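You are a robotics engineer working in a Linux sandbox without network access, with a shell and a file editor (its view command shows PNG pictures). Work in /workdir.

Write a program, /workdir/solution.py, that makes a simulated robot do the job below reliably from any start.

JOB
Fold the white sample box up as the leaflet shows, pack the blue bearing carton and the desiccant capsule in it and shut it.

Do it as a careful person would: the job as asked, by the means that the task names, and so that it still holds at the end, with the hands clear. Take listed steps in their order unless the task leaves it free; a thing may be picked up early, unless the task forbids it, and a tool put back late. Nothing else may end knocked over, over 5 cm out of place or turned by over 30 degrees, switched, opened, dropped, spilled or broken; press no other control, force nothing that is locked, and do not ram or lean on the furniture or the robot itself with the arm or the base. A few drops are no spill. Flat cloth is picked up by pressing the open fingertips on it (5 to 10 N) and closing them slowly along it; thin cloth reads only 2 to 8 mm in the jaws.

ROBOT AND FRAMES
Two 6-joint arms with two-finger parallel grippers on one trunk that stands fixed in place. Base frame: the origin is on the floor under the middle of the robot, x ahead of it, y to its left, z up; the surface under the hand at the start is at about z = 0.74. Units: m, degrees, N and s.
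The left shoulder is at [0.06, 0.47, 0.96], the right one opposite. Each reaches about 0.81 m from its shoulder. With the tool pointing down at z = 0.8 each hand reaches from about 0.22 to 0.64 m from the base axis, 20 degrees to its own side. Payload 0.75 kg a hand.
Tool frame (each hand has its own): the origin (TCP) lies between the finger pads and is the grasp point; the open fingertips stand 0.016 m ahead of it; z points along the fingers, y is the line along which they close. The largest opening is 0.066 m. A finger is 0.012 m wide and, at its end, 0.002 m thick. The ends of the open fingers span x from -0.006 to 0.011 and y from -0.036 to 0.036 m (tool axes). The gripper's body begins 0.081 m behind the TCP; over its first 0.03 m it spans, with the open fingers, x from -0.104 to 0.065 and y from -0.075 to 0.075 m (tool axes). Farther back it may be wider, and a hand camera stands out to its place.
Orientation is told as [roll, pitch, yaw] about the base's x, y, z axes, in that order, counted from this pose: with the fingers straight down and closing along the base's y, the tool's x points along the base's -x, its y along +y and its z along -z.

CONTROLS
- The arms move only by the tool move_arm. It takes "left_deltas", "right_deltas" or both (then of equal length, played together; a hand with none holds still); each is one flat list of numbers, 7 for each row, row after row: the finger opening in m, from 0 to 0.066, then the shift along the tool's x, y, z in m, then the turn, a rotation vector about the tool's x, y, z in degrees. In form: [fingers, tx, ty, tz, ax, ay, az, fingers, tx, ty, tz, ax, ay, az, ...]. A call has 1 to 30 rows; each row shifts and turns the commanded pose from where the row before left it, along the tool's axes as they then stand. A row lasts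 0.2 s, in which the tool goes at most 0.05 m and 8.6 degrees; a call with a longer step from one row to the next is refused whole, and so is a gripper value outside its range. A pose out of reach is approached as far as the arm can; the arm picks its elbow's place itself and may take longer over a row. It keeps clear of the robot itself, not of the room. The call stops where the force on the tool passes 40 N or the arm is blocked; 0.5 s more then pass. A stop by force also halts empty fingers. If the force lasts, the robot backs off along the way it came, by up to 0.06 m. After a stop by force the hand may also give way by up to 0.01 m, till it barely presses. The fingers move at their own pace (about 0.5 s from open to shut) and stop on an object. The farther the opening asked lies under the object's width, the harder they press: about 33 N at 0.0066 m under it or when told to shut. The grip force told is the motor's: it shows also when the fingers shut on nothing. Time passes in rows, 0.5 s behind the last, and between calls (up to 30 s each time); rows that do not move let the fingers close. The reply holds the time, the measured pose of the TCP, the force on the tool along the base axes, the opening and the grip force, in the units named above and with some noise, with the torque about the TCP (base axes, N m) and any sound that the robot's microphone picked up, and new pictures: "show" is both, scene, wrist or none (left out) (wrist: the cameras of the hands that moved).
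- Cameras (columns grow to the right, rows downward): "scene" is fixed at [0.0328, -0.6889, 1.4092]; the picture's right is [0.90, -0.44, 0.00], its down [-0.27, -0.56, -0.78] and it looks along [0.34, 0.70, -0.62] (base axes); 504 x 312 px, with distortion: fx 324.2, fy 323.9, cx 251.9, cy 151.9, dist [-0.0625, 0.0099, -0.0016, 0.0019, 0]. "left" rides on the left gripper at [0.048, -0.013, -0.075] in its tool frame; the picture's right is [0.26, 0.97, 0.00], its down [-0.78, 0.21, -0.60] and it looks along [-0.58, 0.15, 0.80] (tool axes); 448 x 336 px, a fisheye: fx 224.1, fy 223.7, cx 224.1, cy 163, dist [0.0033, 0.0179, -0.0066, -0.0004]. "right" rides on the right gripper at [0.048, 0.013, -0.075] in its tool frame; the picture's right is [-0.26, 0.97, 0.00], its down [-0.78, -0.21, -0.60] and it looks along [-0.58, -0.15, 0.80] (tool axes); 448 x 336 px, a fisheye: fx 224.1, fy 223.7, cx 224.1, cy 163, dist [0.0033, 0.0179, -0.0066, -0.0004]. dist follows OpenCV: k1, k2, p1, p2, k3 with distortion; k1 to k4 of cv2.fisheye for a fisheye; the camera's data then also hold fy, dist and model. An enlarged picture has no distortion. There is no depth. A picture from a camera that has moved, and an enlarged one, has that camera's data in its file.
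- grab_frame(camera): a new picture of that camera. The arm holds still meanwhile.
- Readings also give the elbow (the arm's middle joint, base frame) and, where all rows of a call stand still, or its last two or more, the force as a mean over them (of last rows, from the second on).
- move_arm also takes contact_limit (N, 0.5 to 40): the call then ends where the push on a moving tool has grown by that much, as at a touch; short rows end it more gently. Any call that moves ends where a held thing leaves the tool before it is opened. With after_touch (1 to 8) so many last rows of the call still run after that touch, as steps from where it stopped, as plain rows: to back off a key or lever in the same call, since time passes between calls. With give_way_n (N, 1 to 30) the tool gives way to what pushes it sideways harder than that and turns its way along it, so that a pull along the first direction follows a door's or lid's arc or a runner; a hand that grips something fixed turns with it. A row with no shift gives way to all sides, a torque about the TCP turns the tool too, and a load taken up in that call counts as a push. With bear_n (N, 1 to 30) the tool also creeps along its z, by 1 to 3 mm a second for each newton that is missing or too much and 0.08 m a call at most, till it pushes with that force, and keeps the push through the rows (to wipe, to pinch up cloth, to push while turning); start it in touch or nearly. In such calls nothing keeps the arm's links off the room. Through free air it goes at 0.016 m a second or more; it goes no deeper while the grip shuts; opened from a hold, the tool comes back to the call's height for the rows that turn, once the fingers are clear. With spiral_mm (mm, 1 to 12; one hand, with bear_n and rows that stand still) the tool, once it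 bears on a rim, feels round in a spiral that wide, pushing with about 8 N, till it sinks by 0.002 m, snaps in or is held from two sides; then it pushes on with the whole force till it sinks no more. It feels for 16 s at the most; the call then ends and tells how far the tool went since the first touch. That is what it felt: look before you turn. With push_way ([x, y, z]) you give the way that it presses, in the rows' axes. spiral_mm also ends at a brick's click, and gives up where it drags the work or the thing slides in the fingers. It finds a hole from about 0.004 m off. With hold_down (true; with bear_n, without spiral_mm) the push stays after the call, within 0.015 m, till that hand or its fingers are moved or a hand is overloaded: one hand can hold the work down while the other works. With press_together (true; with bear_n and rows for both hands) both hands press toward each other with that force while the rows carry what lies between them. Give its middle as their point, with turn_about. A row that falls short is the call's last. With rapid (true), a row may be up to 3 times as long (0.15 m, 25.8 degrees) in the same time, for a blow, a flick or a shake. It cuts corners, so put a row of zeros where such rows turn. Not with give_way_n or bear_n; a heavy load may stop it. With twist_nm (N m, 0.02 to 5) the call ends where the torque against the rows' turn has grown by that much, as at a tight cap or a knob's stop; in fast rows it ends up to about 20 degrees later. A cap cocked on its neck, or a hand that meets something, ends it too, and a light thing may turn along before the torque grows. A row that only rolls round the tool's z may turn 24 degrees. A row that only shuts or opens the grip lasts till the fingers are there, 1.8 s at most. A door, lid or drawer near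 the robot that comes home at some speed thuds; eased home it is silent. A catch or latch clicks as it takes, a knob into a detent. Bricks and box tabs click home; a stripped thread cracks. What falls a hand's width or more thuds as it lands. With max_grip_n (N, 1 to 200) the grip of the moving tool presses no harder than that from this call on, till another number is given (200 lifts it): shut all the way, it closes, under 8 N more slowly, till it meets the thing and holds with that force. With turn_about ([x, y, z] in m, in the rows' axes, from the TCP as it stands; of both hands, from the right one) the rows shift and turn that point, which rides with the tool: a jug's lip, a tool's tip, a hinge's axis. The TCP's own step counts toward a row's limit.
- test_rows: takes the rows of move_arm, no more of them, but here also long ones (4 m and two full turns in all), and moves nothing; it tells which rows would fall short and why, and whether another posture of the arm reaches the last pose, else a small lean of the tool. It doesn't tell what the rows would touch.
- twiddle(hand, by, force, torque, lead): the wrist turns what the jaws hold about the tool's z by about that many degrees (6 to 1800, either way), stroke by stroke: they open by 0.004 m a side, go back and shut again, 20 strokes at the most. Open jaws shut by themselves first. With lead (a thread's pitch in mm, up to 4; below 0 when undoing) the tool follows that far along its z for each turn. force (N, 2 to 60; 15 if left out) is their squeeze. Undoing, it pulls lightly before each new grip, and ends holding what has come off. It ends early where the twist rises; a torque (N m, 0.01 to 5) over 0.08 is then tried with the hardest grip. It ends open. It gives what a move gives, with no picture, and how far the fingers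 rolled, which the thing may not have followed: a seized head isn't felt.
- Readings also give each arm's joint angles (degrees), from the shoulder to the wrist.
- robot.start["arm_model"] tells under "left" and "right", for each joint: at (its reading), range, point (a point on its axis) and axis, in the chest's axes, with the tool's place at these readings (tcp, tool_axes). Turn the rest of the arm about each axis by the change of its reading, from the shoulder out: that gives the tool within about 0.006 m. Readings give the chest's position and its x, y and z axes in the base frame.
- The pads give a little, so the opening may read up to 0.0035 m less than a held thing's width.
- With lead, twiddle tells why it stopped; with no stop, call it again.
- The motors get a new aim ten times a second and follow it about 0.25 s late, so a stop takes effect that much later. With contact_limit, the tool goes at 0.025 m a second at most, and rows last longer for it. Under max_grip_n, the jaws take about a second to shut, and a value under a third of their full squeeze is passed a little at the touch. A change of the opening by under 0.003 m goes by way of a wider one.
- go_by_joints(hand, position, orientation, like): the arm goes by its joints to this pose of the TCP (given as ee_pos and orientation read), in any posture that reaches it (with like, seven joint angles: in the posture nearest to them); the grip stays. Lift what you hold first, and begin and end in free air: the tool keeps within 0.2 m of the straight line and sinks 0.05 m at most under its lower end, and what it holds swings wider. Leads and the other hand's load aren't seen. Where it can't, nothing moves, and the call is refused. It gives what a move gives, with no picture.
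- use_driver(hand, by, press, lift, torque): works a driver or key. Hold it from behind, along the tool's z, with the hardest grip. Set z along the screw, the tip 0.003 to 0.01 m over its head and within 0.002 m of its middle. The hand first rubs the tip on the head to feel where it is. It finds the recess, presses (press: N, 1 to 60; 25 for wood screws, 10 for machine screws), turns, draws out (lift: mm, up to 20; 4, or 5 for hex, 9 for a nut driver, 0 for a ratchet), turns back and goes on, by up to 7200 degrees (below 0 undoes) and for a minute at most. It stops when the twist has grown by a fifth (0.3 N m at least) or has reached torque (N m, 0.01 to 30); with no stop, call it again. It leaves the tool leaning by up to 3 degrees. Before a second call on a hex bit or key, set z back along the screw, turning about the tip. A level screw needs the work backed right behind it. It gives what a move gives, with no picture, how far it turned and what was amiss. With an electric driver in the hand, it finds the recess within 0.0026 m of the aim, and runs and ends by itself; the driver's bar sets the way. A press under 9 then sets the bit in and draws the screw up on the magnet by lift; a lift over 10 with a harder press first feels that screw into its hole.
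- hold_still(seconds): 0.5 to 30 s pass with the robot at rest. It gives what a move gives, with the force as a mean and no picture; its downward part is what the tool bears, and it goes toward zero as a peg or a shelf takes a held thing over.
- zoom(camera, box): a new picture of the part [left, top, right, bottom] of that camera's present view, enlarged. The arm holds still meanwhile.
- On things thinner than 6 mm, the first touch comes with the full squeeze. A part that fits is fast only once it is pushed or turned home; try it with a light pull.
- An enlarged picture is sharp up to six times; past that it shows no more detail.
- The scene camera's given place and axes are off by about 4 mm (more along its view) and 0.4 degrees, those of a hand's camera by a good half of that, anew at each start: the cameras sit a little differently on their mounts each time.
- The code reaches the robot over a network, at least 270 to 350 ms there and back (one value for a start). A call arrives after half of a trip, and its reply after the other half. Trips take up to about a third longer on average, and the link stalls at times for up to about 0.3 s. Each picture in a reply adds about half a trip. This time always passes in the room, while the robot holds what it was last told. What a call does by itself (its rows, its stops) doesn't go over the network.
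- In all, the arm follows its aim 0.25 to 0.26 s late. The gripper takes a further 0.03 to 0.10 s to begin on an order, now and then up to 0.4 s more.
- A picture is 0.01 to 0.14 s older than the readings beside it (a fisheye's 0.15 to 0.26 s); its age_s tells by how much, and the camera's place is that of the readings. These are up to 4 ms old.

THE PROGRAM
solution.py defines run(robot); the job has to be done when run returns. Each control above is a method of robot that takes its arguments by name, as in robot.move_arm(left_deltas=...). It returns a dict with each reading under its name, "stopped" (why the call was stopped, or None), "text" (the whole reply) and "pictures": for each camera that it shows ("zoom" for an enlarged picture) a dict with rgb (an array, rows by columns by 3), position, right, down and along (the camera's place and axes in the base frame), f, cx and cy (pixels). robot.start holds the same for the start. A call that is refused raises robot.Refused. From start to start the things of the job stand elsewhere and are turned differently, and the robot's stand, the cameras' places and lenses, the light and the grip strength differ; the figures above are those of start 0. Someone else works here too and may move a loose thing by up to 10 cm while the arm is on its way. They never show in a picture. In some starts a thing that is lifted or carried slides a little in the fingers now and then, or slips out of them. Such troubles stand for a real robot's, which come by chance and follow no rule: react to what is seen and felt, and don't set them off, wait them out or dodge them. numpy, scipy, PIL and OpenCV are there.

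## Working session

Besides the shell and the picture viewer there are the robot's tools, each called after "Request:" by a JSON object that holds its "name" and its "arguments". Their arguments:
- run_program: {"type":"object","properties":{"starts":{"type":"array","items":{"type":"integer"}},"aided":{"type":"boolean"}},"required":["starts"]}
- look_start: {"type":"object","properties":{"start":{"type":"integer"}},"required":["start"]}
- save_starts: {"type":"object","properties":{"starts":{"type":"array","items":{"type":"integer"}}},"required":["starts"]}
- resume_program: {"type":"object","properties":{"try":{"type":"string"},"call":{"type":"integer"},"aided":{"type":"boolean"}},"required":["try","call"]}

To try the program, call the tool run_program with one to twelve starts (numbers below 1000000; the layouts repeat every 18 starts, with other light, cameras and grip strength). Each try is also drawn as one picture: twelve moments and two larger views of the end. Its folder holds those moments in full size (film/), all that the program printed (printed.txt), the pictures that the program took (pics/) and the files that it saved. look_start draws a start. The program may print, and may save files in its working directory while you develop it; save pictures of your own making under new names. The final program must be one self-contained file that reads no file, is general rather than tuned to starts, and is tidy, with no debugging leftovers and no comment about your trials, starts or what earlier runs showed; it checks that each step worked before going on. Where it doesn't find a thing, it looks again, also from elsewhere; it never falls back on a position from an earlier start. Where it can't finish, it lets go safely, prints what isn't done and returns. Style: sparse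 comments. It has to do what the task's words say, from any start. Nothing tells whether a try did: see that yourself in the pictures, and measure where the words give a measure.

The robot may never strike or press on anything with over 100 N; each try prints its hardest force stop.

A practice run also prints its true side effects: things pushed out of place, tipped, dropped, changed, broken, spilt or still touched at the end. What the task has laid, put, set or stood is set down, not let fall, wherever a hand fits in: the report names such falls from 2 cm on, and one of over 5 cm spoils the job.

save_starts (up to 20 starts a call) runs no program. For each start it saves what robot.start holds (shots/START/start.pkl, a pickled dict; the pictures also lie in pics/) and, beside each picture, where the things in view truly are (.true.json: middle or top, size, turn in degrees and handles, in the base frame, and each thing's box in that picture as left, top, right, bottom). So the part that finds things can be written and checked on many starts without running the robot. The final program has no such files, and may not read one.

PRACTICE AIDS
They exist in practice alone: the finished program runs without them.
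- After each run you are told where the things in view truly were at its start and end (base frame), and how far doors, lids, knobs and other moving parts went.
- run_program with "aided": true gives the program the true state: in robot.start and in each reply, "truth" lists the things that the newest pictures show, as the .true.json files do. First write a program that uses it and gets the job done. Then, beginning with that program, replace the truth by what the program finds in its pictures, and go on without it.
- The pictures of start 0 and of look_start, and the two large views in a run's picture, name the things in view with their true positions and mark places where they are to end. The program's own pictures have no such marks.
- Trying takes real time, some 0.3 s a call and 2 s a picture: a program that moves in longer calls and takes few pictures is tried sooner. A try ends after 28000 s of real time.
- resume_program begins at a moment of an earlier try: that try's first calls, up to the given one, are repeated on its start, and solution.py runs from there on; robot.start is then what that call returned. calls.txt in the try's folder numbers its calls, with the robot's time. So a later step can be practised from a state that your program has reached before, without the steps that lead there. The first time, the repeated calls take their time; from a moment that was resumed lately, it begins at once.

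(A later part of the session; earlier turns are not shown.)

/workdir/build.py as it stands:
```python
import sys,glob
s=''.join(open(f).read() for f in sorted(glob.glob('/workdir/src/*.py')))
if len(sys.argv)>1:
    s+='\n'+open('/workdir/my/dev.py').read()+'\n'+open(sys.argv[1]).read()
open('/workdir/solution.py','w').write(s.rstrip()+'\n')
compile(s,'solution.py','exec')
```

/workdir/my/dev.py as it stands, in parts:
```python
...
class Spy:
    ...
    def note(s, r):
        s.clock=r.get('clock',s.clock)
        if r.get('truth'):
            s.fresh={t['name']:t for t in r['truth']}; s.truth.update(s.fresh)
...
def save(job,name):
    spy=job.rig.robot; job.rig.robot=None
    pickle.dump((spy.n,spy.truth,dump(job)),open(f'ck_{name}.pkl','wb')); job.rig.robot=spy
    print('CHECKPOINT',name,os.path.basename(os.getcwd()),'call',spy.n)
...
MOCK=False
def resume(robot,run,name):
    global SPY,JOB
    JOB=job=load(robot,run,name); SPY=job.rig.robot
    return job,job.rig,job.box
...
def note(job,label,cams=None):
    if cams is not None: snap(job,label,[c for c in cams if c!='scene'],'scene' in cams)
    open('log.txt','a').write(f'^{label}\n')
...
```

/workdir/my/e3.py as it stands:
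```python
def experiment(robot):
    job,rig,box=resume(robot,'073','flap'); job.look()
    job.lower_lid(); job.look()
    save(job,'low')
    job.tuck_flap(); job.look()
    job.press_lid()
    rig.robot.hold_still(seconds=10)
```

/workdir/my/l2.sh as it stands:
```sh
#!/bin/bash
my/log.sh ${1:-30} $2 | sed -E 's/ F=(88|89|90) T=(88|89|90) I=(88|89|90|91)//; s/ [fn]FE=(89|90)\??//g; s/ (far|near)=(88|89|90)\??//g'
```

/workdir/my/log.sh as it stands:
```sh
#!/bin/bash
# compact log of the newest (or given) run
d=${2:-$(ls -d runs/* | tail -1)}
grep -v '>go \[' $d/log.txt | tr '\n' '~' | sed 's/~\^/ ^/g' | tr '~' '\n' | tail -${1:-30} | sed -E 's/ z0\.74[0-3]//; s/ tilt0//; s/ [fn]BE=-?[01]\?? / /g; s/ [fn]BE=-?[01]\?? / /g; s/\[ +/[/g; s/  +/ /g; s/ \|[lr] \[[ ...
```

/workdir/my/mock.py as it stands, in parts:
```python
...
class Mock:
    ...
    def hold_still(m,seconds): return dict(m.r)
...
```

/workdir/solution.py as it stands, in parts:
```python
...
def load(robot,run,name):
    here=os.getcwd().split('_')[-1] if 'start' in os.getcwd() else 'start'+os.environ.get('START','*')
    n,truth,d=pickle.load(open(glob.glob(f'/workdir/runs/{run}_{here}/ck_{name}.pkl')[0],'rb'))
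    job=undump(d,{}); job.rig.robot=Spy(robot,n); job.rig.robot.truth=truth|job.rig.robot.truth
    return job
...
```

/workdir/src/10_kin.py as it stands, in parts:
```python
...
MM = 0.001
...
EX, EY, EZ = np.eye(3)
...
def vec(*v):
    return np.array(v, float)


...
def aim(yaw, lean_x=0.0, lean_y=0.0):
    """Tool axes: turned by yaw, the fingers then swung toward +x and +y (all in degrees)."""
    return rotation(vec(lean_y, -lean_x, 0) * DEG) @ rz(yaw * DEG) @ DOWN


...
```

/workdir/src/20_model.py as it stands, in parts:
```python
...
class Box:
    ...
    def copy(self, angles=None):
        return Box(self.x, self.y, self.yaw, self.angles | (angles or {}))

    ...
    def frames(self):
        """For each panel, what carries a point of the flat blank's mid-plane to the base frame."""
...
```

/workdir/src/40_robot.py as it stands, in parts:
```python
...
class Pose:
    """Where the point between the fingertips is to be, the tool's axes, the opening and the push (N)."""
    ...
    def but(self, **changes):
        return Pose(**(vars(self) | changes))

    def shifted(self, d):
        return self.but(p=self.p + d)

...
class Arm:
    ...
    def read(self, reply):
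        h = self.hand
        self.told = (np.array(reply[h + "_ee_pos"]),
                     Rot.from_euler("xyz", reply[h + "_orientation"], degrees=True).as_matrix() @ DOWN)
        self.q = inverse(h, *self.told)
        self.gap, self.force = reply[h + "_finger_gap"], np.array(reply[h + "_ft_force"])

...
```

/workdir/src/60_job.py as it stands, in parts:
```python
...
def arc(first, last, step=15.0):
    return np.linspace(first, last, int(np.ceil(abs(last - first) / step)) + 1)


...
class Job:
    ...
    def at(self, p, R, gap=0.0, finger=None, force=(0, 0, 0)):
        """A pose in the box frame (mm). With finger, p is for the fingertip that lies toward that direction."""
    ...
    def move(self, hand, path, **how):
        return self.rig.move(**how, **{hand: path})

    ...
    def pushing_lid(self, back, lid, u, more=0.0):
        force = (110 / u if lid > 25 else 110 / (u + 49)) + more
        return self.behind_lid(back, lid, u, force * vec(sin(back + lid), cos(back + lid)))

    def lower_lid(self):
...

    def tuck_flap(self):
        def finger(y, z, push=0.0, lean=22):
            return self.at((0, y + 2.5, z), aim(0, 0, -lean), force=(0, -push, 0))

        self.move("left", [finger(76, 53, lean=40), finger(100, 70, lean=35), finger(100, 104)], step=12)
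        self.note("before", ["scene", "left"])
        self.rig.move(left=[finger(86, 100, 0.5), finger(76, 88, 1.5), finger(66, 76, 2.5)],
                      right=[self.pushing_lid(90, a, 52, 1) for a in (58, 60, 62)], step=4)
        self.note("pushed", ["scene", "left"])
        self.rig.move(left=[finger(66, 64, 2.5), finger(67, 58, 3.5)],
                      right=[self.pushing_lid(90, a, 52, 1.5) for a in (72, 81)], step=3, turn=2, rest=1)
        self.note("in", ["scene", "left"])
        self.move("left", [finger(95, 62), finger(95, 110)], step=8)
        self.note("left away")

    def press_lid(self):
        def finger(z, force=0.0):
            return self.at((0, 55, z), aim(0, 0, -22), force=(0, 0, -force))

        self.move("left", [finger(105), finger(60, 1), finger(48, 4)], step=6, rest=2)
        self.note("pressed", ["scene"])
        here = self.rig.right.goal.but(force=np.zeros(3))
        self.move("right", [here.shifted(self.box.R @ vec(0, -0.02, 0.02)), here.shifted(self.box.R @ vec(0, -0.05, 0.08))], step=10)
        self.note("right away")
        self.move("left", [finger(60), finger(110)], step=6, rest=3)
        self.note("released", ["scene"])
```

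View /workdir/my/mock.png

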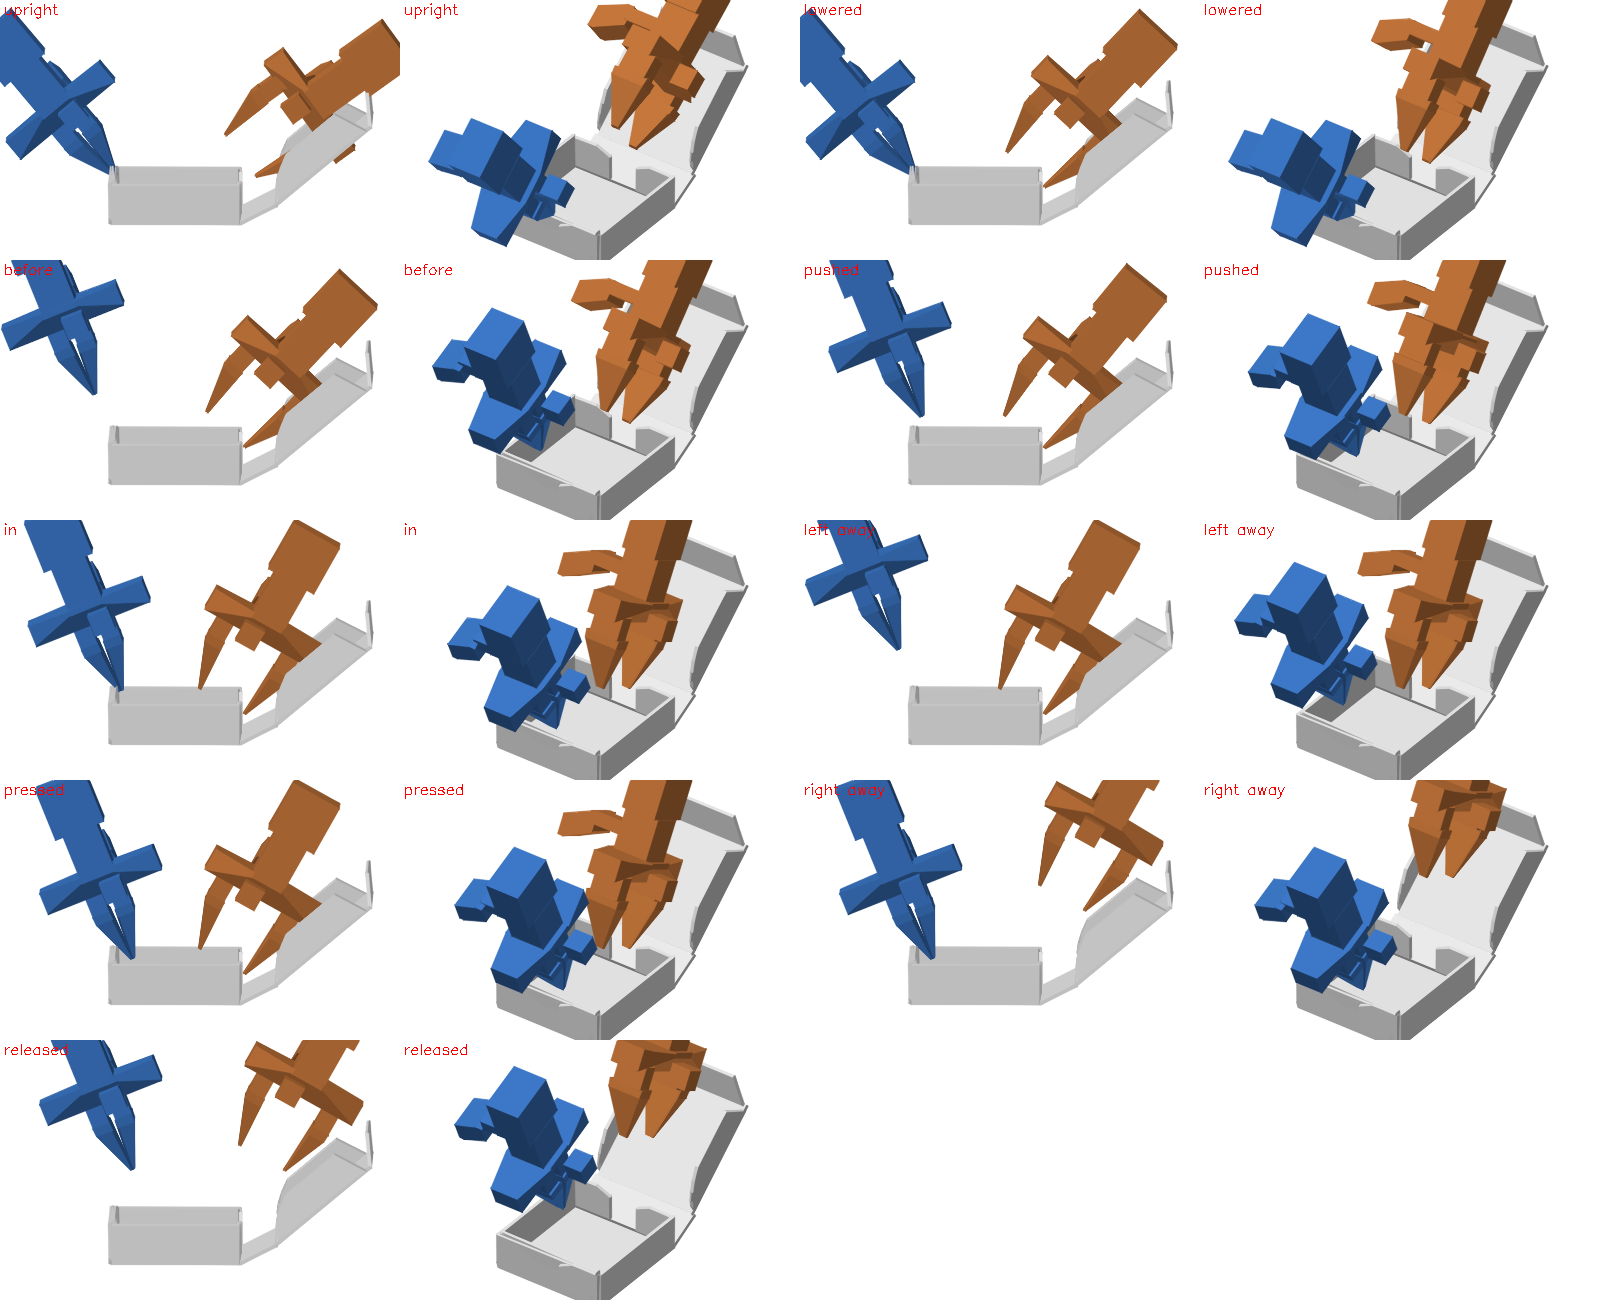

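```bash
cd /workdir && sed -n 956,962p solution.py; python3 - <<'E'
import pickle,numpy as np
n,t,d=pickle.load(open('runs/073_start3/ck_flap.pkl','rb'))
print(n,d['box']); print(d['rig']['arms']['right']['goal'])
E
```

```text
        self.hold("left", self.at((0, 77, 52), aim(0, 0, -40), force=(0, -1, -10)))
        self.go("right", self.behind_lid(back - 8, lid, 195), height=200)
        self.move("right", [self.behind_lid(back - 5, lid, 140)] + [self.pushing_lid(*stage) for stage in
                  ((back + 12, lid + 2, 125), (55, 17, 100), (72, 19, 75), (90, 22, 55))], step=12)
        self.note("upright", ["scene"])
        self.move("right", [self.pushing_lid(90, a, 52) for a in arc(30, 56, 9)], step=5, turn=3, rest=1)
        self.note("lowered", ["scene", "left"])
211 {'__class__': 'Box', 'x': np.float64(0.3596513847113208), 'y': np.float64(-0.06847291988117477), 'yaw': np.float64(-0.014241172334174323), 'angles': {'front': 89.4, 'top': 89.9, 'inner': 89.3, 'back': 27.1, 'lid': 12.8, 'flap': 55, 'far': 89.2, 'far front ear': 89.5, 'far back ear': 87.8, 'far wing': 92.2, 'near': 89.2, 'near front ear': 89.6, 'near back ear': 89.0, 'near wing': 93.2}}
{'__class__': 'Pose', 'p': array([ 0.35585453, -0.33506619,  0.90810315]), 'R': array([[-9.99898596e-01,  1.40993205e-02,  2.00160943e-03],
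       [ 1.42406910e-02,  9.89972384e-01,  1.40541387e-01],
       [-1.26084009e-17,  1.40555640e-01, -9.90072781e-01]]), 'gap': 0.03, 'force': array([0., 0., 0.])}
```

Request:
{"name": "resume_program", "arguments": {"try": "073_start3", "call": 211, "aided": true}}

```text
start 3: the program ran to its end; ended at 557 s after 19 calls; force stops 1, the hardest at 40 N; side effects: sample box lid is still touched; picture: runs/074_start3/film.png
truly, at the start (base frame, m): white sample box middle [0.365, -0.04, 0.741], turned -171.0 degrees; blue bearing carton middle [0.42, 0.308, 0.75], turned -102.0 degrees; white sample box inside top [0.365, -0.042, 0.743], turned -171.0 degrees; desiccant capsule middle [0.245, 0.352, 0.75], turned 86.0 degrees; white sample box right side middle [0.265, -0.056, 0.741], turned to -0.0 degrees (shut 90.0, open 0.0); white sample box front wall middle [0.347, 0.065, 0.741], turned to -0.0 degrees (shut 90.0, open 0.0); white sample box left side middle [0.464, -0.023, 0.741], turned to -0.0 degrees (shut 90.0, open 0.0); white sample box wall top middle [0.343, 0.092, 0.741], turned to -0.0 degrees (shut 90.0, open 0.0); white sample box back wall middle [0.382, -0.145, 0.741], turned to -0.0 degrees (shut 90.0, open 0.0); white sample box right front ear middle [0.247, 0.05, 0.741], turned to -0.0 degrees (shut 90.0, open 0.0); white sample box right back ear middle [0.282, -0.161, 0.741], turned to 0.0 degrees (shut 90.0, open 0.0); white sample box inner wall middle [0.338, 0.12, 0.741], turned to 0.0 degrees (shut 90.0, open 0.0); white sample box left front ear middle [0.447, 0.083, 0.741], turned to -0.0 degrees (shut 90.0, open 0.0); white sample box left back ear middle [0.482, -0.128, 0.741], turned to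 0.0 degrees (shut 90.0, open 0.0); white sample box lid middle [0.399, -0.244, 0.741], turned to 0.0 degrees (shut 90.0, open 0.0); white sample box right lid wing middle [0.309, -0.262, 0.741], turned to 0.0 degrees (shut 90.0, open 0.0)
truly, at the end (base frame, m): white sample box middle [0.358, -0.063, 0.741], turned -179.0 degrees; blue bearing carton middle [0.42, 0.308, 0.75], turned -102.0 degrees; desiccant capsule middle [0.245, 0.352, 0.75], turned 86.0 degrees; white sample box lid flap middle [0.357, 0.006, 0.812], turned to 87.0 degrees (shut 90.0, open 0.0); white sample box back wall middle [0.359, -0.147, 0.766], turned to 86.0 degrees (shut 90.0, open 0.0); white sample box wall top middle [0.357, 0.015, 0.79], turned to 91.8 degrees (shut 90.0, open 0.0); white sample box lid middle [0.358, -0.074, 0.81], turned to 78.8 degrees (shut 90.0, open 0.0); white sample box right back ear middle [0.31, -0.142, 0.766], turned to 89.3 degrees (shut 90.0, open 0.0); white sample box inner wall middle [0.357, 0.012, 0.766], turned to 87.4 degrees (shut 90.0, open 0.0); white sample box front wall middle [0.357, 0.019, 0.766], turned to 89.4 degrees (shut 90.0, open 0.0); white sample box right front ear middle [0.31, 0.015, 0.766], turned to 89.6 degrees (shut 90.0, open 0.0); white sample box right lid wing middle [0.287, -0.067, 0.793], turned to 92.9 degrees (shut 90.0, open 0.0); white sample box right side middle [0.281, -0.064, 0.766], turned to 89.3 degrees (shut 90.0, open 0.0); leaflet middle [0.7, 0.029, 0.873], turned -80.0 degrees
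truly, parts that move: white sample box right side turns from 90 (shut) to 0 (open) degrees: -0 at the start, -0 to 89.3 on the way, 89.3 at the end; white sample box front wall turns from 90 (shut) to 0 (open) degrees: -0 at the start, -0 to 89.4 on the way, 89.4 at the end; white sample box left side turns from 90 (shut) to 0 (open) degrees: -0 at the start, -0 to 89.3 on the way, 89.3 at the end; white sample box wall top turns from 90 (shut) to 0 (open) degrees: -0 at the start, -0 to 91.8 on the way, 91.8 at the end; white sample box back wall turns from 90 (shut) to 0 (open) degrees: -0 at the start, -0 to 90.5 on the way, 86 at the end; white sample box right front ear turns from 90 (shut) to 0 (open) degrees: -0 at the start, -0 to 89.6 on the way, 89.6 at the end; white sample box right back ear turns from 90 (shut) to 0 (open) degrees: 0 at the start, 0 to 90.1 on the way, 89.3 at the end; white sample box inner wall turns from 90 (shut) to 0 (open) degrees: 0 at the start, 0 to 89.3 on the way, 87.4 at the end
CHECKPOINT low 074_start3 call 219
play:591 < move:576 < move:645 < _mv:1114 < press_lid:983 < experiment:1137 < run:1082 Trouble('stopped in row 18 (left hand): the force on the tool passed its limit at 40 N (the readings are from after the stop); the commanded pose is now the measured one')
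```

```bash
cd /workdir && my/l2.sh 30; grep -i "heard\|click" runs/074_start3/text.txt | head
```

```text
lower_lid>hold [213] .354 -0.072 -1.1 tilt1 B=22? L=10 Fl=52 fBE=88 fW=92 nBE=89 nW=93 |l*[-1 80 52] e[-1 3 0] g0 F[-1 1 16] 
lower_lid [215] .354 -0.071 -1.1 B=85 L=31 Fl=52? fBE=89 fW=92 nBE=89 nW=93 |r*[3 -79 78] e[3 1 1] g62 F[-7 -4 6] ^upright
lower_lid [217] .354 -0.071 -1.1 B=90 L=54 Fl=52 fBE=90 fW=92 nBE=90 nW=93 |r*[2 -61 62] e[2 1 2] g62 F[1 -1 -5] ^lowered
tuck_flap [220] .354 -0.070 -1.1 B=90 L=53 Fl=52 fBE=90 fW=92 nBE=90 nW=93 |l*[0 103 103] e[0 1 -1] g0 F[-0 1 -6] ^before
tuck_flap [223] .357 -0.068 -1.7 B=90 L=54 Fl=103 fBE=90 fW=92 nBE=90 nW=93 |l*[2 67 78] e[2 -1 2] g0 F[-7 13 1] |r*[4 -59 62] e[4 1 5] g62 F[-2 -5 1] ^pushed
tuck_flap [226] .358 -0.063 -0.5 B=90 L=64 Fl=114 fBE=90 fW=92 nBE=90 nW=93 |l*[1 71 53] e[1 1 -5] g0 F[3 2 -0] |r*[7 -53 59] e[7 4 14] g63 F[-12 -13 23] ^in
tuck_flap [229] .358 -0.063 0.6 B=89 L=75 Fl=92 fBE=90 fW=92 nBE=90 nW=93 |l*[0 99 109] e[0 2 -1] g0 F[1 -1 -7] ^left away
press_lid [230] .358 -0.063 0.6 F=89 T=92 I=87 B=86 L=79 Fl=87 fBE=89 fW=92 nBE=89 nW=93 |l*[5 43 87] e[5 -12 39] g0 F[-1 2 2] stopped in row 18 (left hand): the force on the tool passed it
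```

View /workdir/my/sheet.png

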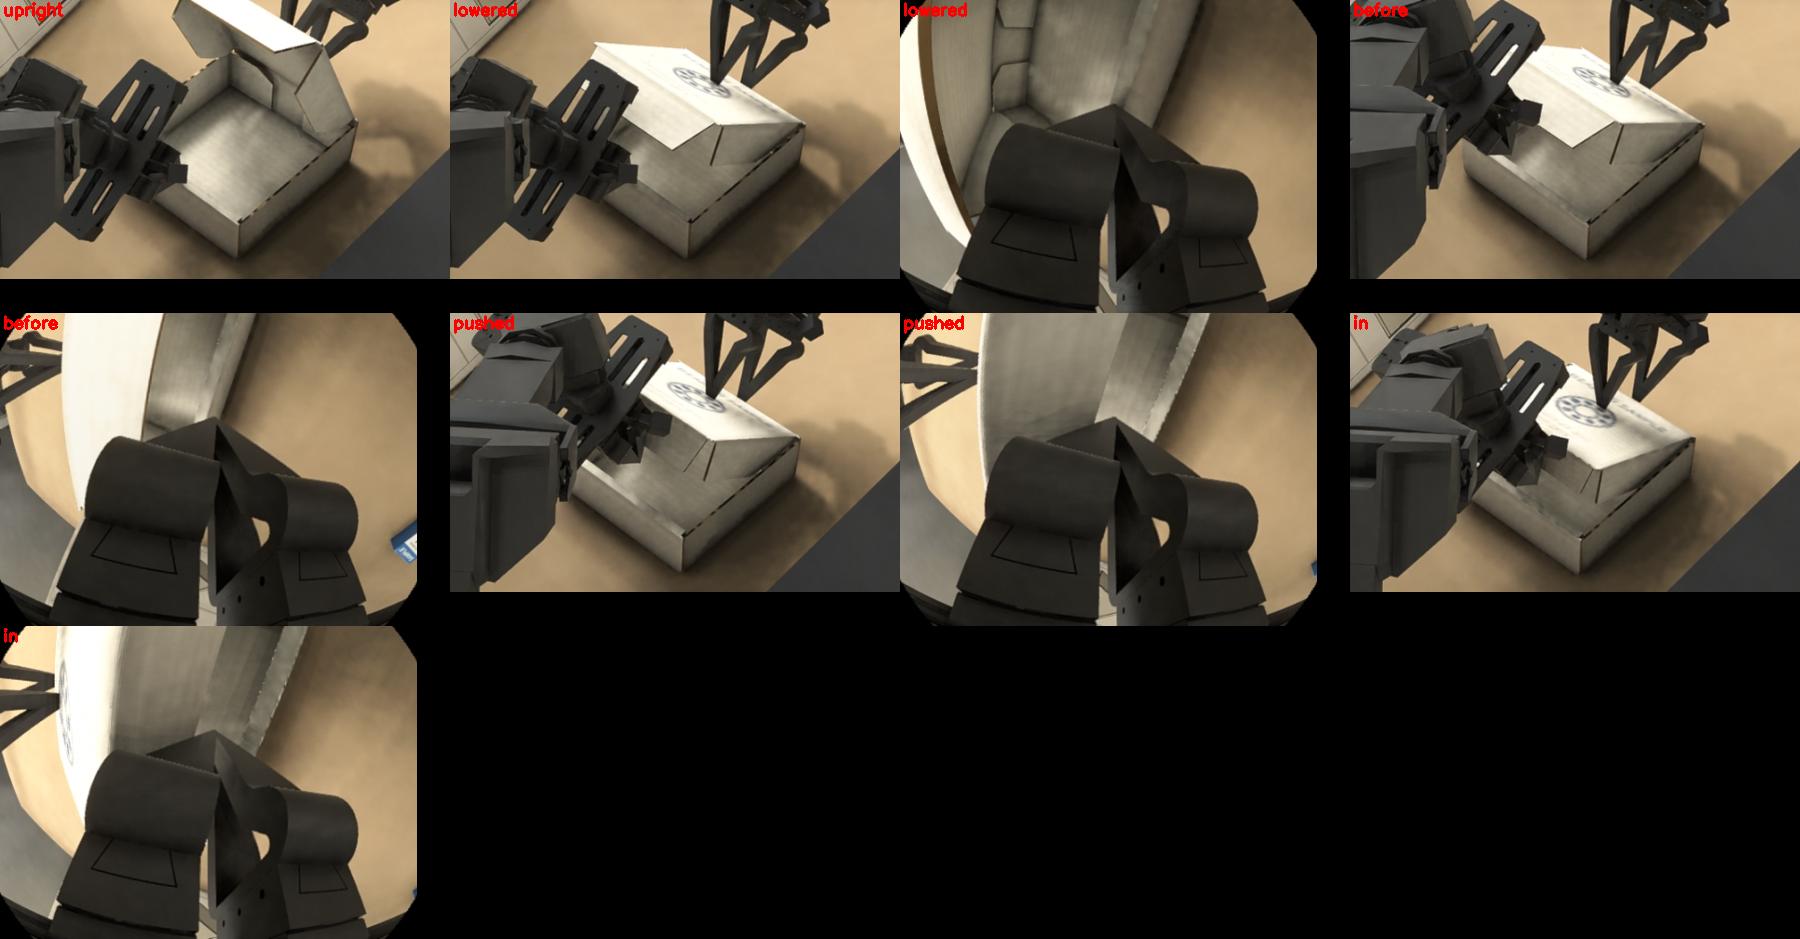

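```bash
cd /workdir && python3 - <<'E'
import re
s=open('src/60_job.py').read()
a=s.index('    def tuck_flap'); 
s=s[:a]+'''    def tuck_flap(self):
        def finger(y, z, push=0.0, lean=22):
            return self.at((0, y + 2.5, z), aim(0, 0, -lean), force=(0, -push, 0))

        self.move("left", [finger(76, 53, lean=40), finger(100, 70, lean=35), finger(100, 104)], step=12)
        self.rig.move(left=[finger(86, 100, 0.5), finger(76, 90, 1.5), finger(69, 84, 2.5, 26)],
                      right=[self.pushing_lid(90, a, 52, 1) for a in (58, 60, 62)], step=4)
        self.note("pushed", ["scene"])
        self.rig.move(left=[finger(67, 70, 2.7, 33), finger(66, 55, 2.7, 36)],
                      right=[self.pushing_lid(90, a, 52, f) for a, f in ((68, 3), (76, 5), (82, 8))], step=3, turn=2, rest=1)
        self.note("in", ["scene", "left"])
        self.move("left", [finger(72, 57, 1, 36), finger(95, 66, 0, 36), finger(95, 100)], step=6)
        self.note("left away")

    def press_lid(self):
        def finger(z, force=0.0):
            return self.at((0, 55, z), aim(0, 0, -22), force=(0, 0, -force))

        self.move("left", [finger(100), finger(75, 2), finger(52, 6)], step=5, rest=2)
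        self.note("pressed", ["scene"])
        here = self.rig.right.goal.but(force=np.zeros(3))
        self.move("right", [here.shifted(self.box.R @ vec(0, -0.02, 0.02)), here.shifted(self.box.R @ vec(0, -0.05, 0.08))], step=10)
        self.note("right away")
        self.move("left", [finger(60), finger(110)], step=6, rest=3)
        self.note("released", ["scene"])
'''
open('src/60_job.py','w').write(s)
open('my/e3.py','w').write('''def experiment(robot):
    job,rig,box=resume(robot,'074','low'); job.look()
    job.tuck_flap(); job.look()
    if box.angles['lid']<78: return
    job.press_lid()
    rig.robot.hold_still(seconds=10)
''')
E
python3 build.py my/e3.py && LIM=8 LX=.4925 python3 my/mock.py 3
```

```text
  ! tuck_flap:972 box=4(l:root- b:flap)
clock 13
```

Request:
{"name": "resume_program", "arguments": {"try": "074_start3", "call": 219, "aided": true}}

```text
start 3: the program ran to its end; ended at 576 s after 13 calls; force stops 0; side effects: none; picture: runs/075_start3/film.png
truly, at the start (base frame, m): white sample box middle [0.365, -0.04, 0.741], turned -171.0 degrees; blue bearing carton middle [0.42, 0.308, 0.75], turned -102.0 degrees; white sample box inside top [0.365, -0.042, 0.743], turned -171.0 degrees; desiccant capsule middle [0.245, 0.352, 0.75], turned 86.0 degrees; white sample box right side middle [0.265, -0.056, 0.741], turned to -0.0 degrees (shut 90.0, open 0.0); white sample box front wall middle [0.347, 0.065, 0.741], turned to -0.0 degrees (shut 90.0, open 0.0); white sample box left side middle [0.464, -0.023, 0.741], turned to -0.0 degrees (shut 90.0, open 0.0); white sample box wall top middle [0.343, 0.092, 0.741], turned to -0.0 degrees (shut 90.0, open 0.0); white sample box back wall middle [0.382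, -0.145, 0.741], turned to -0.0 degrees (shut 90.0, open 0.0); white sample box right front ear middle [0.247, 0.05, 0.741], turned to -0.0 degrees (shut 90.0, open 0.0); white sample box right back ear middle [0.282, -0.161, 0.741], turned to 0.0 degrees (shut 90.0, open 0.0); white sample box inner wall middle [0.338, 0.12, 0.741], turned to 0.0 degrees (shut 90.0, open 0.0); white sample box left front ear middle [0.447, 0.083, 0.741], turned to -0.0 degrees (shut 90.0, open 0.0); white sample box left back ear middle [0.482, -0.128, 0.741], turned to 0.0 degrees (shut 90.0, open 0.0); white sample box lid middle [0.399, -0.244, 0.741], turned to 0.0 degrees (shut 90.0, open 0.0); white sample box right lid wing middle [0.309, -0.262, 0.741], turned to 0.0 degrees (shut 90.0, open 0.0)
truly, at the end (base frame, m): white sample box middle [0.354, -0.071, 0.741], turned 180.0 degrees; blue bearing carton middle [0.42, 0.308, 0.75], turned -102.0 degrees; desiccant capsule middle [0.245, 0.352, 0.75], turned 86.0 degrees; white sample box wall top middle [0.354, 0.007, 0.791], turned to 89.8 degrees (shut 90.0, open 0.0); white sample box inner wall middle [0.354, 0.003, 0.766], turned to 89.4 degrees (shut 90.0, open 0.0); white sample box front wall middle [0.354, 0.01, 0.766], turned to 89.4 degrees (shut 90.0, open 0.0); white sample box lid flap middle [0.354, -0.001, 0.764], turned to 84.8 degrees (shut 90.0, open 0.0); white sample box lid middle [0.354, -0.078, 0.787], turned to 94.9 degrees (shut 90.0, open 0.0); white sample box right front ear middle [0.307, 0.007, 0.766], turned to 89.6 degrees (shut 90.0, open 0.0); white sample box back wall middle [0.353, -0.154, 0.766], turned to 87.6 degrees (shut 90.0, open 0.0); white sample box right back ear middle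 [0.304, -0.149, 0.766], turned to 89.5 degrees (shut 90.0, open 0.0); white sample box right lid wing middle [0.283, -0.076, 0.768], turned to 92.7 degrees (shut 90.0, open 0.0); white sample box left side middle [0.431, -0.072, 0.766], turned to 89.7 degrees (shut 90.0, open 0.0); white sample box right side middle [0.277, -0.071, 0.766], turned to 89.7 degrees (shut 90.0, open 0.0); leaflet middle [0.7, 0.029, 0.873], turned -80.0 degrees
truly, parts that move: white sample box right side turns from 90 (shut) to 0 (open) degrees: -0 at the start, -0 to 89.7 on the way, 89.7 at the end; white sample box front wall turns from 90 (shut) to 0 (open) degrees: -0 at the start, -0 to 89.4 on the way, 89.4 at the end; white sample box left side turns from 90 (shut) to 0 (open) degrees: -0 at the start, -0 to 89.7 on the way, 89.7 at the end; white sample box wall top turns from 90 (shut) to 0 (open) degrees: -0 at the start, -0 to 89.9 on the way, 89.8 at the end; white sample box back wall turns from 90 (shut) to 0 (open) degrees: -0 at the start, -0 to 90.6 on the way, 87.6 at the end; white sample box right front ear turns from 90 (shut) to 0 (open) degrees: -0 at the start, -0 to 89.6 on the way, 89.6 at the end; white sample box right back ear turns from 90 (shut) to 0 (open) degrees: 0 at the start, 0 to 90.8 on the way, 89.5 at the end; white sample box inner wall turns from 90 (shut) to 0 (open) degrees: 0 at the start, 0 to 89.4 on the way, 89.4 at the end
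```

```bash
cd /workdir && my/l2.sh 30
```

```text
tuck_flap [220] .354 -0.070 -1.1 B=90 L=53 Fl=52 fBE=90 fW=92 nBE=90 nW=93 |l*[-1 103 103] e[-1 0 -1] g0 F[-2 1 -6] 
tuck_flap [221] .357 -0.067 -1.1 B=90 L=52 Fl=92 fBE=90 fW=92 nBE=90 nW=93 |l*[2 71 84] e[2 -0 0] g0 F[3 1 2] |r*[5 -59 64] e[5 1 7] g62 F[-2 -6 5] ^pushed
tuck_flap [223] .357 -0.066 -0.6 B=91 L=67 Fl=99 fBE=91 fW=92 nBE=91 nW=93 |l*[-0 74 48] e[-0 5 -7] g0 F[3 2 -3] |r*[6 -55 57] e[6 3 13] g63 F[-12 -13 31] ^in
tuck_flap [226] .354 -0.070 0.0 B=87 L=92 Fl=88 fBE=89 fW=92 nBE=89 nW=93 |l*[-1 99 100] e[-1 1 0] g0 F[-3 3 -5] ^left away
press_lid [227] .354 -0.071 -0.5 B=88 L=95 Fl=85 fBE=90 fW=92 nBE=90 nW=93 |l*[-3 60 46] e[-3 5 -6] g0 F[-2 2 8] ^pressed
press_lid [229] .354 -0.071 -0.5 B=88 L=95 Fl=85 fBE=90? fW=92 nBE=90? nW=93 |r*[0 -110 124] e[2 -2 -0] g62 F[8 4 -5] ^right away
press_lid [230] .354 -0.071 -0.5 B=88 L=95 Fl=85 fBE=90 fW=92 nBE=90 nW=93 |l*[-2 56 109] e[-2 1 -1] g0 F[1 -0 -7] ^released
 [232] .354 -0.071 -0.5 B=88 L=95 Fl=85 fBE=90 fW=92 nBE=90 nW=93 |r [-0 -111 125] e[1 -3 1] g62 F[4 3 -3] 
```

```bash
cd /workdir
python3 - <<'E'
s=open('src/60_job.py').read()
s=s.replace('''for a in arc(30, 56, 9)], step=5, turn=3, rest=1)''','''for a in (32, 42)], step=5, turn=3, rest=1)''')
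a=s.index('    def tuck_flap'); 
s=s[:a]+'''    def tuck_flap(self):
        """A fingertip on the flap's face bends it in and goes down with it, while the right hand lowers the lid."""
        def on_flap(lid, flap, clear=0.0):
            R, t = self.box.copy({"back": 90, "lid": lid, "flap": flap}).frames()["flap"]
            push = 0 if clear else np.interp(flap, [50, 110], [0.5, 4])
            return Pose(t + R @ vec(0, -310, -3.5 - clear) * MM, self.box.R @ aim(0, 0, -45), 0, R @ EZ * push)

        lean = aim(0, 0, -45)
        self.move("left", [self.at((0, 77, 54), lean), self.at((0, 105, 75), lean), self.at((0, 105, 165), lean),
                           on_flap(42, 52, 14)], step=20)
        stages = ((43, 55, 0), (46, 75, 0), (51, 92, 1), (58, 103, 2), (67, 106, 3))
        self.rig.move(left=[on_flap(lid, flap) for lid, flap, _ in stages],
                      right=[self.pushing_lid(90, lid + 1, 52, more) for lid, _, more in stages], step=4, turn=2)
        self.note("pushed", ["scene"])
        self.rig.move(left=[on_flap(74, 104), on_flap(79, 100)],
                      right=[self.pushing_lid(90, a, 52, 4) for a in (76, 83)], step=3, turn=2, rest=1)
        self.note("in", ["scene"])
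        self.move("left", [self.at((0, 90, 64), lean), self.at((0, 95, 100), lean)], step=6)
        self.note("left away")

    def press_lid(self):
        """One finger presses the lid down till the other meets the top of the front wall."""
        def pose(z, force=0.0):
            return self.at((0, 61, z), aim(0), 32, force=(0, 0, -force))

        self.move("left", [pose(100), pose(75, 1), pose(52, 5)], step=5, rest=2)
        self.note("pressed", ["scene"])
        here = self.rig.right.goal.but(force=np.zeros(3))
        self.move("right", [here.shifted(self.box.R @ vec(0, -0.02, 0.02)), here.shifted(self.box.R @ vec(0, -0.05, 0.08))], step=10)
        self.note("right away")
        self.move("left", [pose(60), pose(110)], step=6, rest=3)
        self.note("released", ["scene"])
'''
open('src/60_job.py','w').write(s)
open('my/e3.py','w').write('''def experiment(robot):
    job,rig,box=resume(robot,'073','flap'); job.look()
    job.lower_lid(); job.look()
    save(job,'low')
    job.tuck_flap(); job.look()
    if box.angles['lid']<78 and not MOCK: return
    job.press_lid()
    rig.robot.hold_still(seconds=10)
''')
E
python3 build.py my/e3.py && LIM=8 LX=.4925 python3 my/mock.py 3
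```

```text
  ! lower_lid:958 box=-25(r:rail b:flap)
  ! lower_lid:961 box=-16(r:rail b:lid)
CHECKPOINT low mock call 216
  ! tuck_flap:975 box=-15(r:rail b:lid)
  ! press_lid:989 jump=18( )
clock 46
```

Request:
{"name": "resume_program", "arguments": {"try": "073_start3", "call": 211, "aided": true}}

```text
start 3: the program ran to its end; ended at 577 s after 20 calls; force stops 0; side effects: none; picture: runs/076_start3/film.png
truly, at the start (base frame, m): white sample box middle [0.365, -0.04, 0.741], turned -171.0 degrees; blue bearing carton middle [0.42, 0.308, 0.75], turned -102.0 degrees; white sample box inside top [0.365, -0.042, 0.743], turned -171.0 degrees; desiccant capsule middle [0.245, 0.352, 0.75], turned 86.0 degrees; white sample box right side middle [0.265, -0.056, 0.741], turned to -0.0 degrees (shut 90.0, open 0.0); white sample box front wall middle [0.347, 0.065, 0.741], turned to -0.0 degrees (shut 90.0, open 0.0); white sample box left side middle [0.464, -0.023, 0.741], turned to -0.0 degrees (shut 90.0, open 0.0); white sample box wall top middle [0.343, 0.092, 0.741], turned to -0.0 degrees (shut 90.0, open 0.0); white sample box back wall middle [0.382, -0.145, 0.741], turned to -0.0 degrees (shut 90.0, open 0.0); white sample box right front ear middle [0.247, 0.05, 0.741], turned to -0.0 degrees (shut 90.0, open 0.0); white sample box right back ear middle [0.282, -0.161, 0.741], turned to 0.0 degrees (shut 90.0, open 0.0); white sample box inner wall middle [0.338, 0.12, 0.741], turned to 0.0 degrees (shut 90.0, open 0.0); white sample box left front ear middle [0.447, 0.083, 0.741], turned to -0.0 degrees (shut 90.0, open 0.0); white sample box left back ear middle [0.482, -0.128, 0.741], turned to 0.0 degrees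 (shut 90.0, open 0.0); white sample box lid middle [0.399, -0.244, 0.741], turned to 0.0 degrees (shut 90.0, open 0.0); white sample box right lid wing middle [0.309, -0.262, 0.741], turned to 0.0 degrees (shut 90.0, open 0.0)
truly, at the end (base frame, m): white sample box middle [0.355, -0.07, 0.741], turned 180.0 degrees; blue bearing carton middle [0.42, 0.308, 0.75], turned -102.0 degrees; white sample box inside top [0.355, -0.072, 0.743], turned 180.0 degrees; desiccant capsule middle [0.245, 0.352, 0.75], turned 86.0 degrees; white sample box wall top middle [0.356, 0.008, 0.791], turned to 89.8 degrees (shut 90.0, open 0.0); white sample box lid flap middle [0.356, 0.0, 0.77], turned to 87.0 degrees (shut 90.0, open 0.0); white sample box inner wall middle [0.356, 0.004, 0.766], turned to 89.4 degrees (shut 90.0, open 0.0); white sample box lid middle [0.355, -0.078, 0.79], turned to 92.6 degrees (shut 90.0, open 0.0); white sample box front wall middle [0.356, 0.011, 0.766], turned to 89.4 degrees (shut 90.0, open 0.0); white sample box right front ear middle [0.308, 0.008, 0.766], turned to 89.6 degrees (shut 90.0, open 0.0); white sample box back wall middle [0.354, -0.153, 0.766], turned to 87.4 degrees (shut 90.0, open 0.0); white sample box left back ear middle [0.404, -0.149, 0.766], turned to 89.4 degrees (shut 90.0, open 0.0); white sample box right back ear middle [0.305, -0.148, 0.766], turned to 89.4 degrees (shut 90.0, open 0.0); white sample box left lid wing middle [0.426, -0.075, 0.772], turned to 92.1 degrees (shut 90.0, open 0.0); white sample box right lid wing middle [0.284, -0.074, 0.771], turned to 93.0 degrees (shut 90.0, open 0.0); white sample box left side middle [0.432, -0.071, 0.766], turned to 89.3 degrees (shut 90.0, open 0.0)
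truly, parts that move: white sample box right side turns from 90 (shut) to 0 (open) degrees: -0 at the start, -0 to 89.3 on the way, 89.3 at the end; white sample box front wall turns from 90 (shut) to 0 (open) degrees: -0 at the start, -0 to 89.9 on the way, 89.4 at the end; white sample box left side turns from 90 (shut) to 0 (open) degrees: -0 at the start, -0 to 89.3 on the way, 89.3 at the end; white sample box wall top turns from 90 (shut) to 0 (open) degrees: -0 at the start, -0 to 89.9 on the way, 89.8 at the end; white sample box back wall turns from 90 (shut) to 0 (open) degrees: -0 at the start, -0 to 90.5 on the way, 87.4 at the end; white sample box right front ear turns from 90 (shut) to 0 (open) degrees: -0 at the start, -0 to 89.6 on the way, 89.6 at the end; white sample box right back ear turns from 90 (shut) to 0 (open) degrees: 0 at the start, 0 to 90.1 on the way, 89.4 at the end; white sample box inner wall turns from 90 (shut) to 0 (open) degrees: 0 at the start, 0 to 89.4 on the way, 89.4 at the end
CHECKPOINT low 076_start3 call 219
```

```bash
cd /workdir && my/l2.sh 30
```

```text
lower_lid>hold [213] .354 -0.072 -1.1 B=22? L=10 Fl=52 fBE=88? fW=92 nBE=89 nW=93 |l*[-2 79 52] e[-2 2 0] g0 F[2 -1 17] 
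lower_lid [215] .354 -0.072 -1.1 B=85 L=32 Fl=52? fBE=89 fW=92 nBE=89 nW=93 |r*[3 -79 79] e[3 1 2] g62 F[-7 -4 6] ^upright
lower_lid [217] .354 -0.072 -1.1 B=90 L=41 Fl=52 fBE=90 fW=92 nBE=90 nW=93 |r*[2 -65 67] e[2 1 2] g62 F[-6 -5 5] ^lowered
tuck_flap [220] .354 -0.071 -1.1 B=90 L=41 Fl=52 fBE=90 fW=92 nBE=90 nW=93 |l*[-3 49 180] e[-3 1 1] g0 F[-9 9 0] 
tuck_flap [221] .353 -0.070 -0.5 B=89 L=67 Fl=117 fBE=90 fW=92 nBE=90 nW=93 |l*[-4 63 86] e[-4 -3 2] g0 F[2 3 4] |r*[0 -59 54] e[0 0 1] g62 F[-2 -4 0] ^pushed
tuck_flap [223] .355 -0.071 -0.6 B=90 L=83 Fl=120 fBE=90 fW=92 nBE=90 nW=93 |l*[-7 69 53] e[-7 -4 0] g0 F[2 1 2] |r*[2 -57 44] e[2 0 1] g63 F[-8 -6 11] ^in
tuck_flap [225] .355 -0.071 -0.6 B=87 L=90 Fl=89 fBE=89 fW=92 nBE=89 nW=93 |l*[-2 95 98] e[-2 0 -2] g0 F[7 -9 -7] ^left away
press_lid [226] .355 -0.070 -0.5 B=87 L=93 Fl=87 fBE=89 fW=92 nBE=89 nW=93 |l*[-1 62 52] e[-1 1 -0] g32 F[-4 7 13] ^pressed
press_lid [228] .355 -0.070 -0.5 B=87 L=93 Fl=87 fBE=89? fW=92 nBE=89? nW=93 |r*[-0 -110 123] e[1 -1 -0] g62 F[9 6 -5] ^right away
press_lid [229] .355 -0.070 -0.5 B=87 L=93 Fl=87 fBE=89 fW=92 nBE=89 nW=93 |l*[-2 63 106] e[-2 2 -4] g32 F[1 -1 -7] ^released
 [231] .355 -0.070 -0.5 B=87 L=93 Fl=87 fBE=89 fW=92 nBE=89 nW=93 |r [-1 -111 124] e[0 -3 1] g62 F[4 3 -4] 
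```

```bash
cd /workdir
cat my/lib.py my/mont.py; python3 - <<'E'
import cv2,numpy as np,json
ims=[]
for s in range(18):
    im=cv2.imread(f'shots/{s}/pics/000_scene.png'); j=json.load(open(f'shots/{s}/pics/000_scene.json'))
    im=cv2.resize(im,(378,234),interpolation=cv2.INTER_AREA); cv2.putText(im,f"{s} {np.round(j['position'],2)}",(3,14),0,.5,(0,0,255),1); ims.append(im)
ims+=[ims[0]*0]*2
cv2.imwrite('my/m.png',np.vstack([np.hstack(ims[k:k+5]) for k in range(0,20,5)]))
E
```

```text
import glob,sys,pickle,json
exec(''.join(open(f).read() for f in sorted(glob.glob('/workdir/src/*.py'))))
np.set_printoptions(suppress=True, precision=3, linewidth=200)
sys.path.insert(0,'/workdir/my')
from mont import mont
def start(s): return pickle.load(open(f'/workdir/shots/{s}/start.pkl','rb'))
def truth(s): return {t['name']:t for c in ['scene','left','right'] for t in json.load(open(f'/workdir/shots/{s}/pics/000_{c}.true.json'))['things']}
def tbox(s):
    b=truth(s)['white sample box']; return Box(*b['centre'][:2],wrap((b['yaw']-180)*DEG))
def ortho(v,z,x0=0.0,x1=0.8,y0=-0.65,y1=0.55,res=0.003):
    Y,X=np.meshgrid(np.arange(y1,y0,-res),np.arange(x1,x0,-res)); uv=v.project(np.stack([X,Y,0*X+z],-1)).astype(np.float32)
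    return cv2.remap(v.rgb[...,::-1],uv[...,0],uv[...,1],cv2.INTER_LINEAR)
import sys,cv2,numpy as np
def mont(files,out,cols=3,scale=1.0,labels=None):
    ims=[cv2.imread(f) if isinstance(f,str) else f for f in files]
    h=max(i.shape[0] for i in ims); w=max(i.shape[1] for i in ims)
    rows=(len(ims)+cols-1)//cols
    M=np.zeros((rows*h,cols*w,3),np.uint8)
    for k,i in enumerate(ims):
        r,c=divmod(k,cols); M[r*h:r*h+i.shape[0],c*w:c*w+i.shape[1]]=i
        if labels: cv2.putText(M,str(labels[k]),(c*w+3,r*h+15),0,0.5,(0,255,255),1)
    if scale!=1: M=cv2.resize(M,None,fx=scale,fy=scale,interpolation=cv2.INTER_CUBIC if scale>1 else cv2.INTER_AREA)
    cv2.imwrite(out,M)
if __name__=='__main__':
    import os
    mont(sys.argv[4:],sys.argv[1],int(sys.argv[2]),float(sys.argv[3]),[os.path.basename(f)[:-4] for f in sys.argv[4:]])
```

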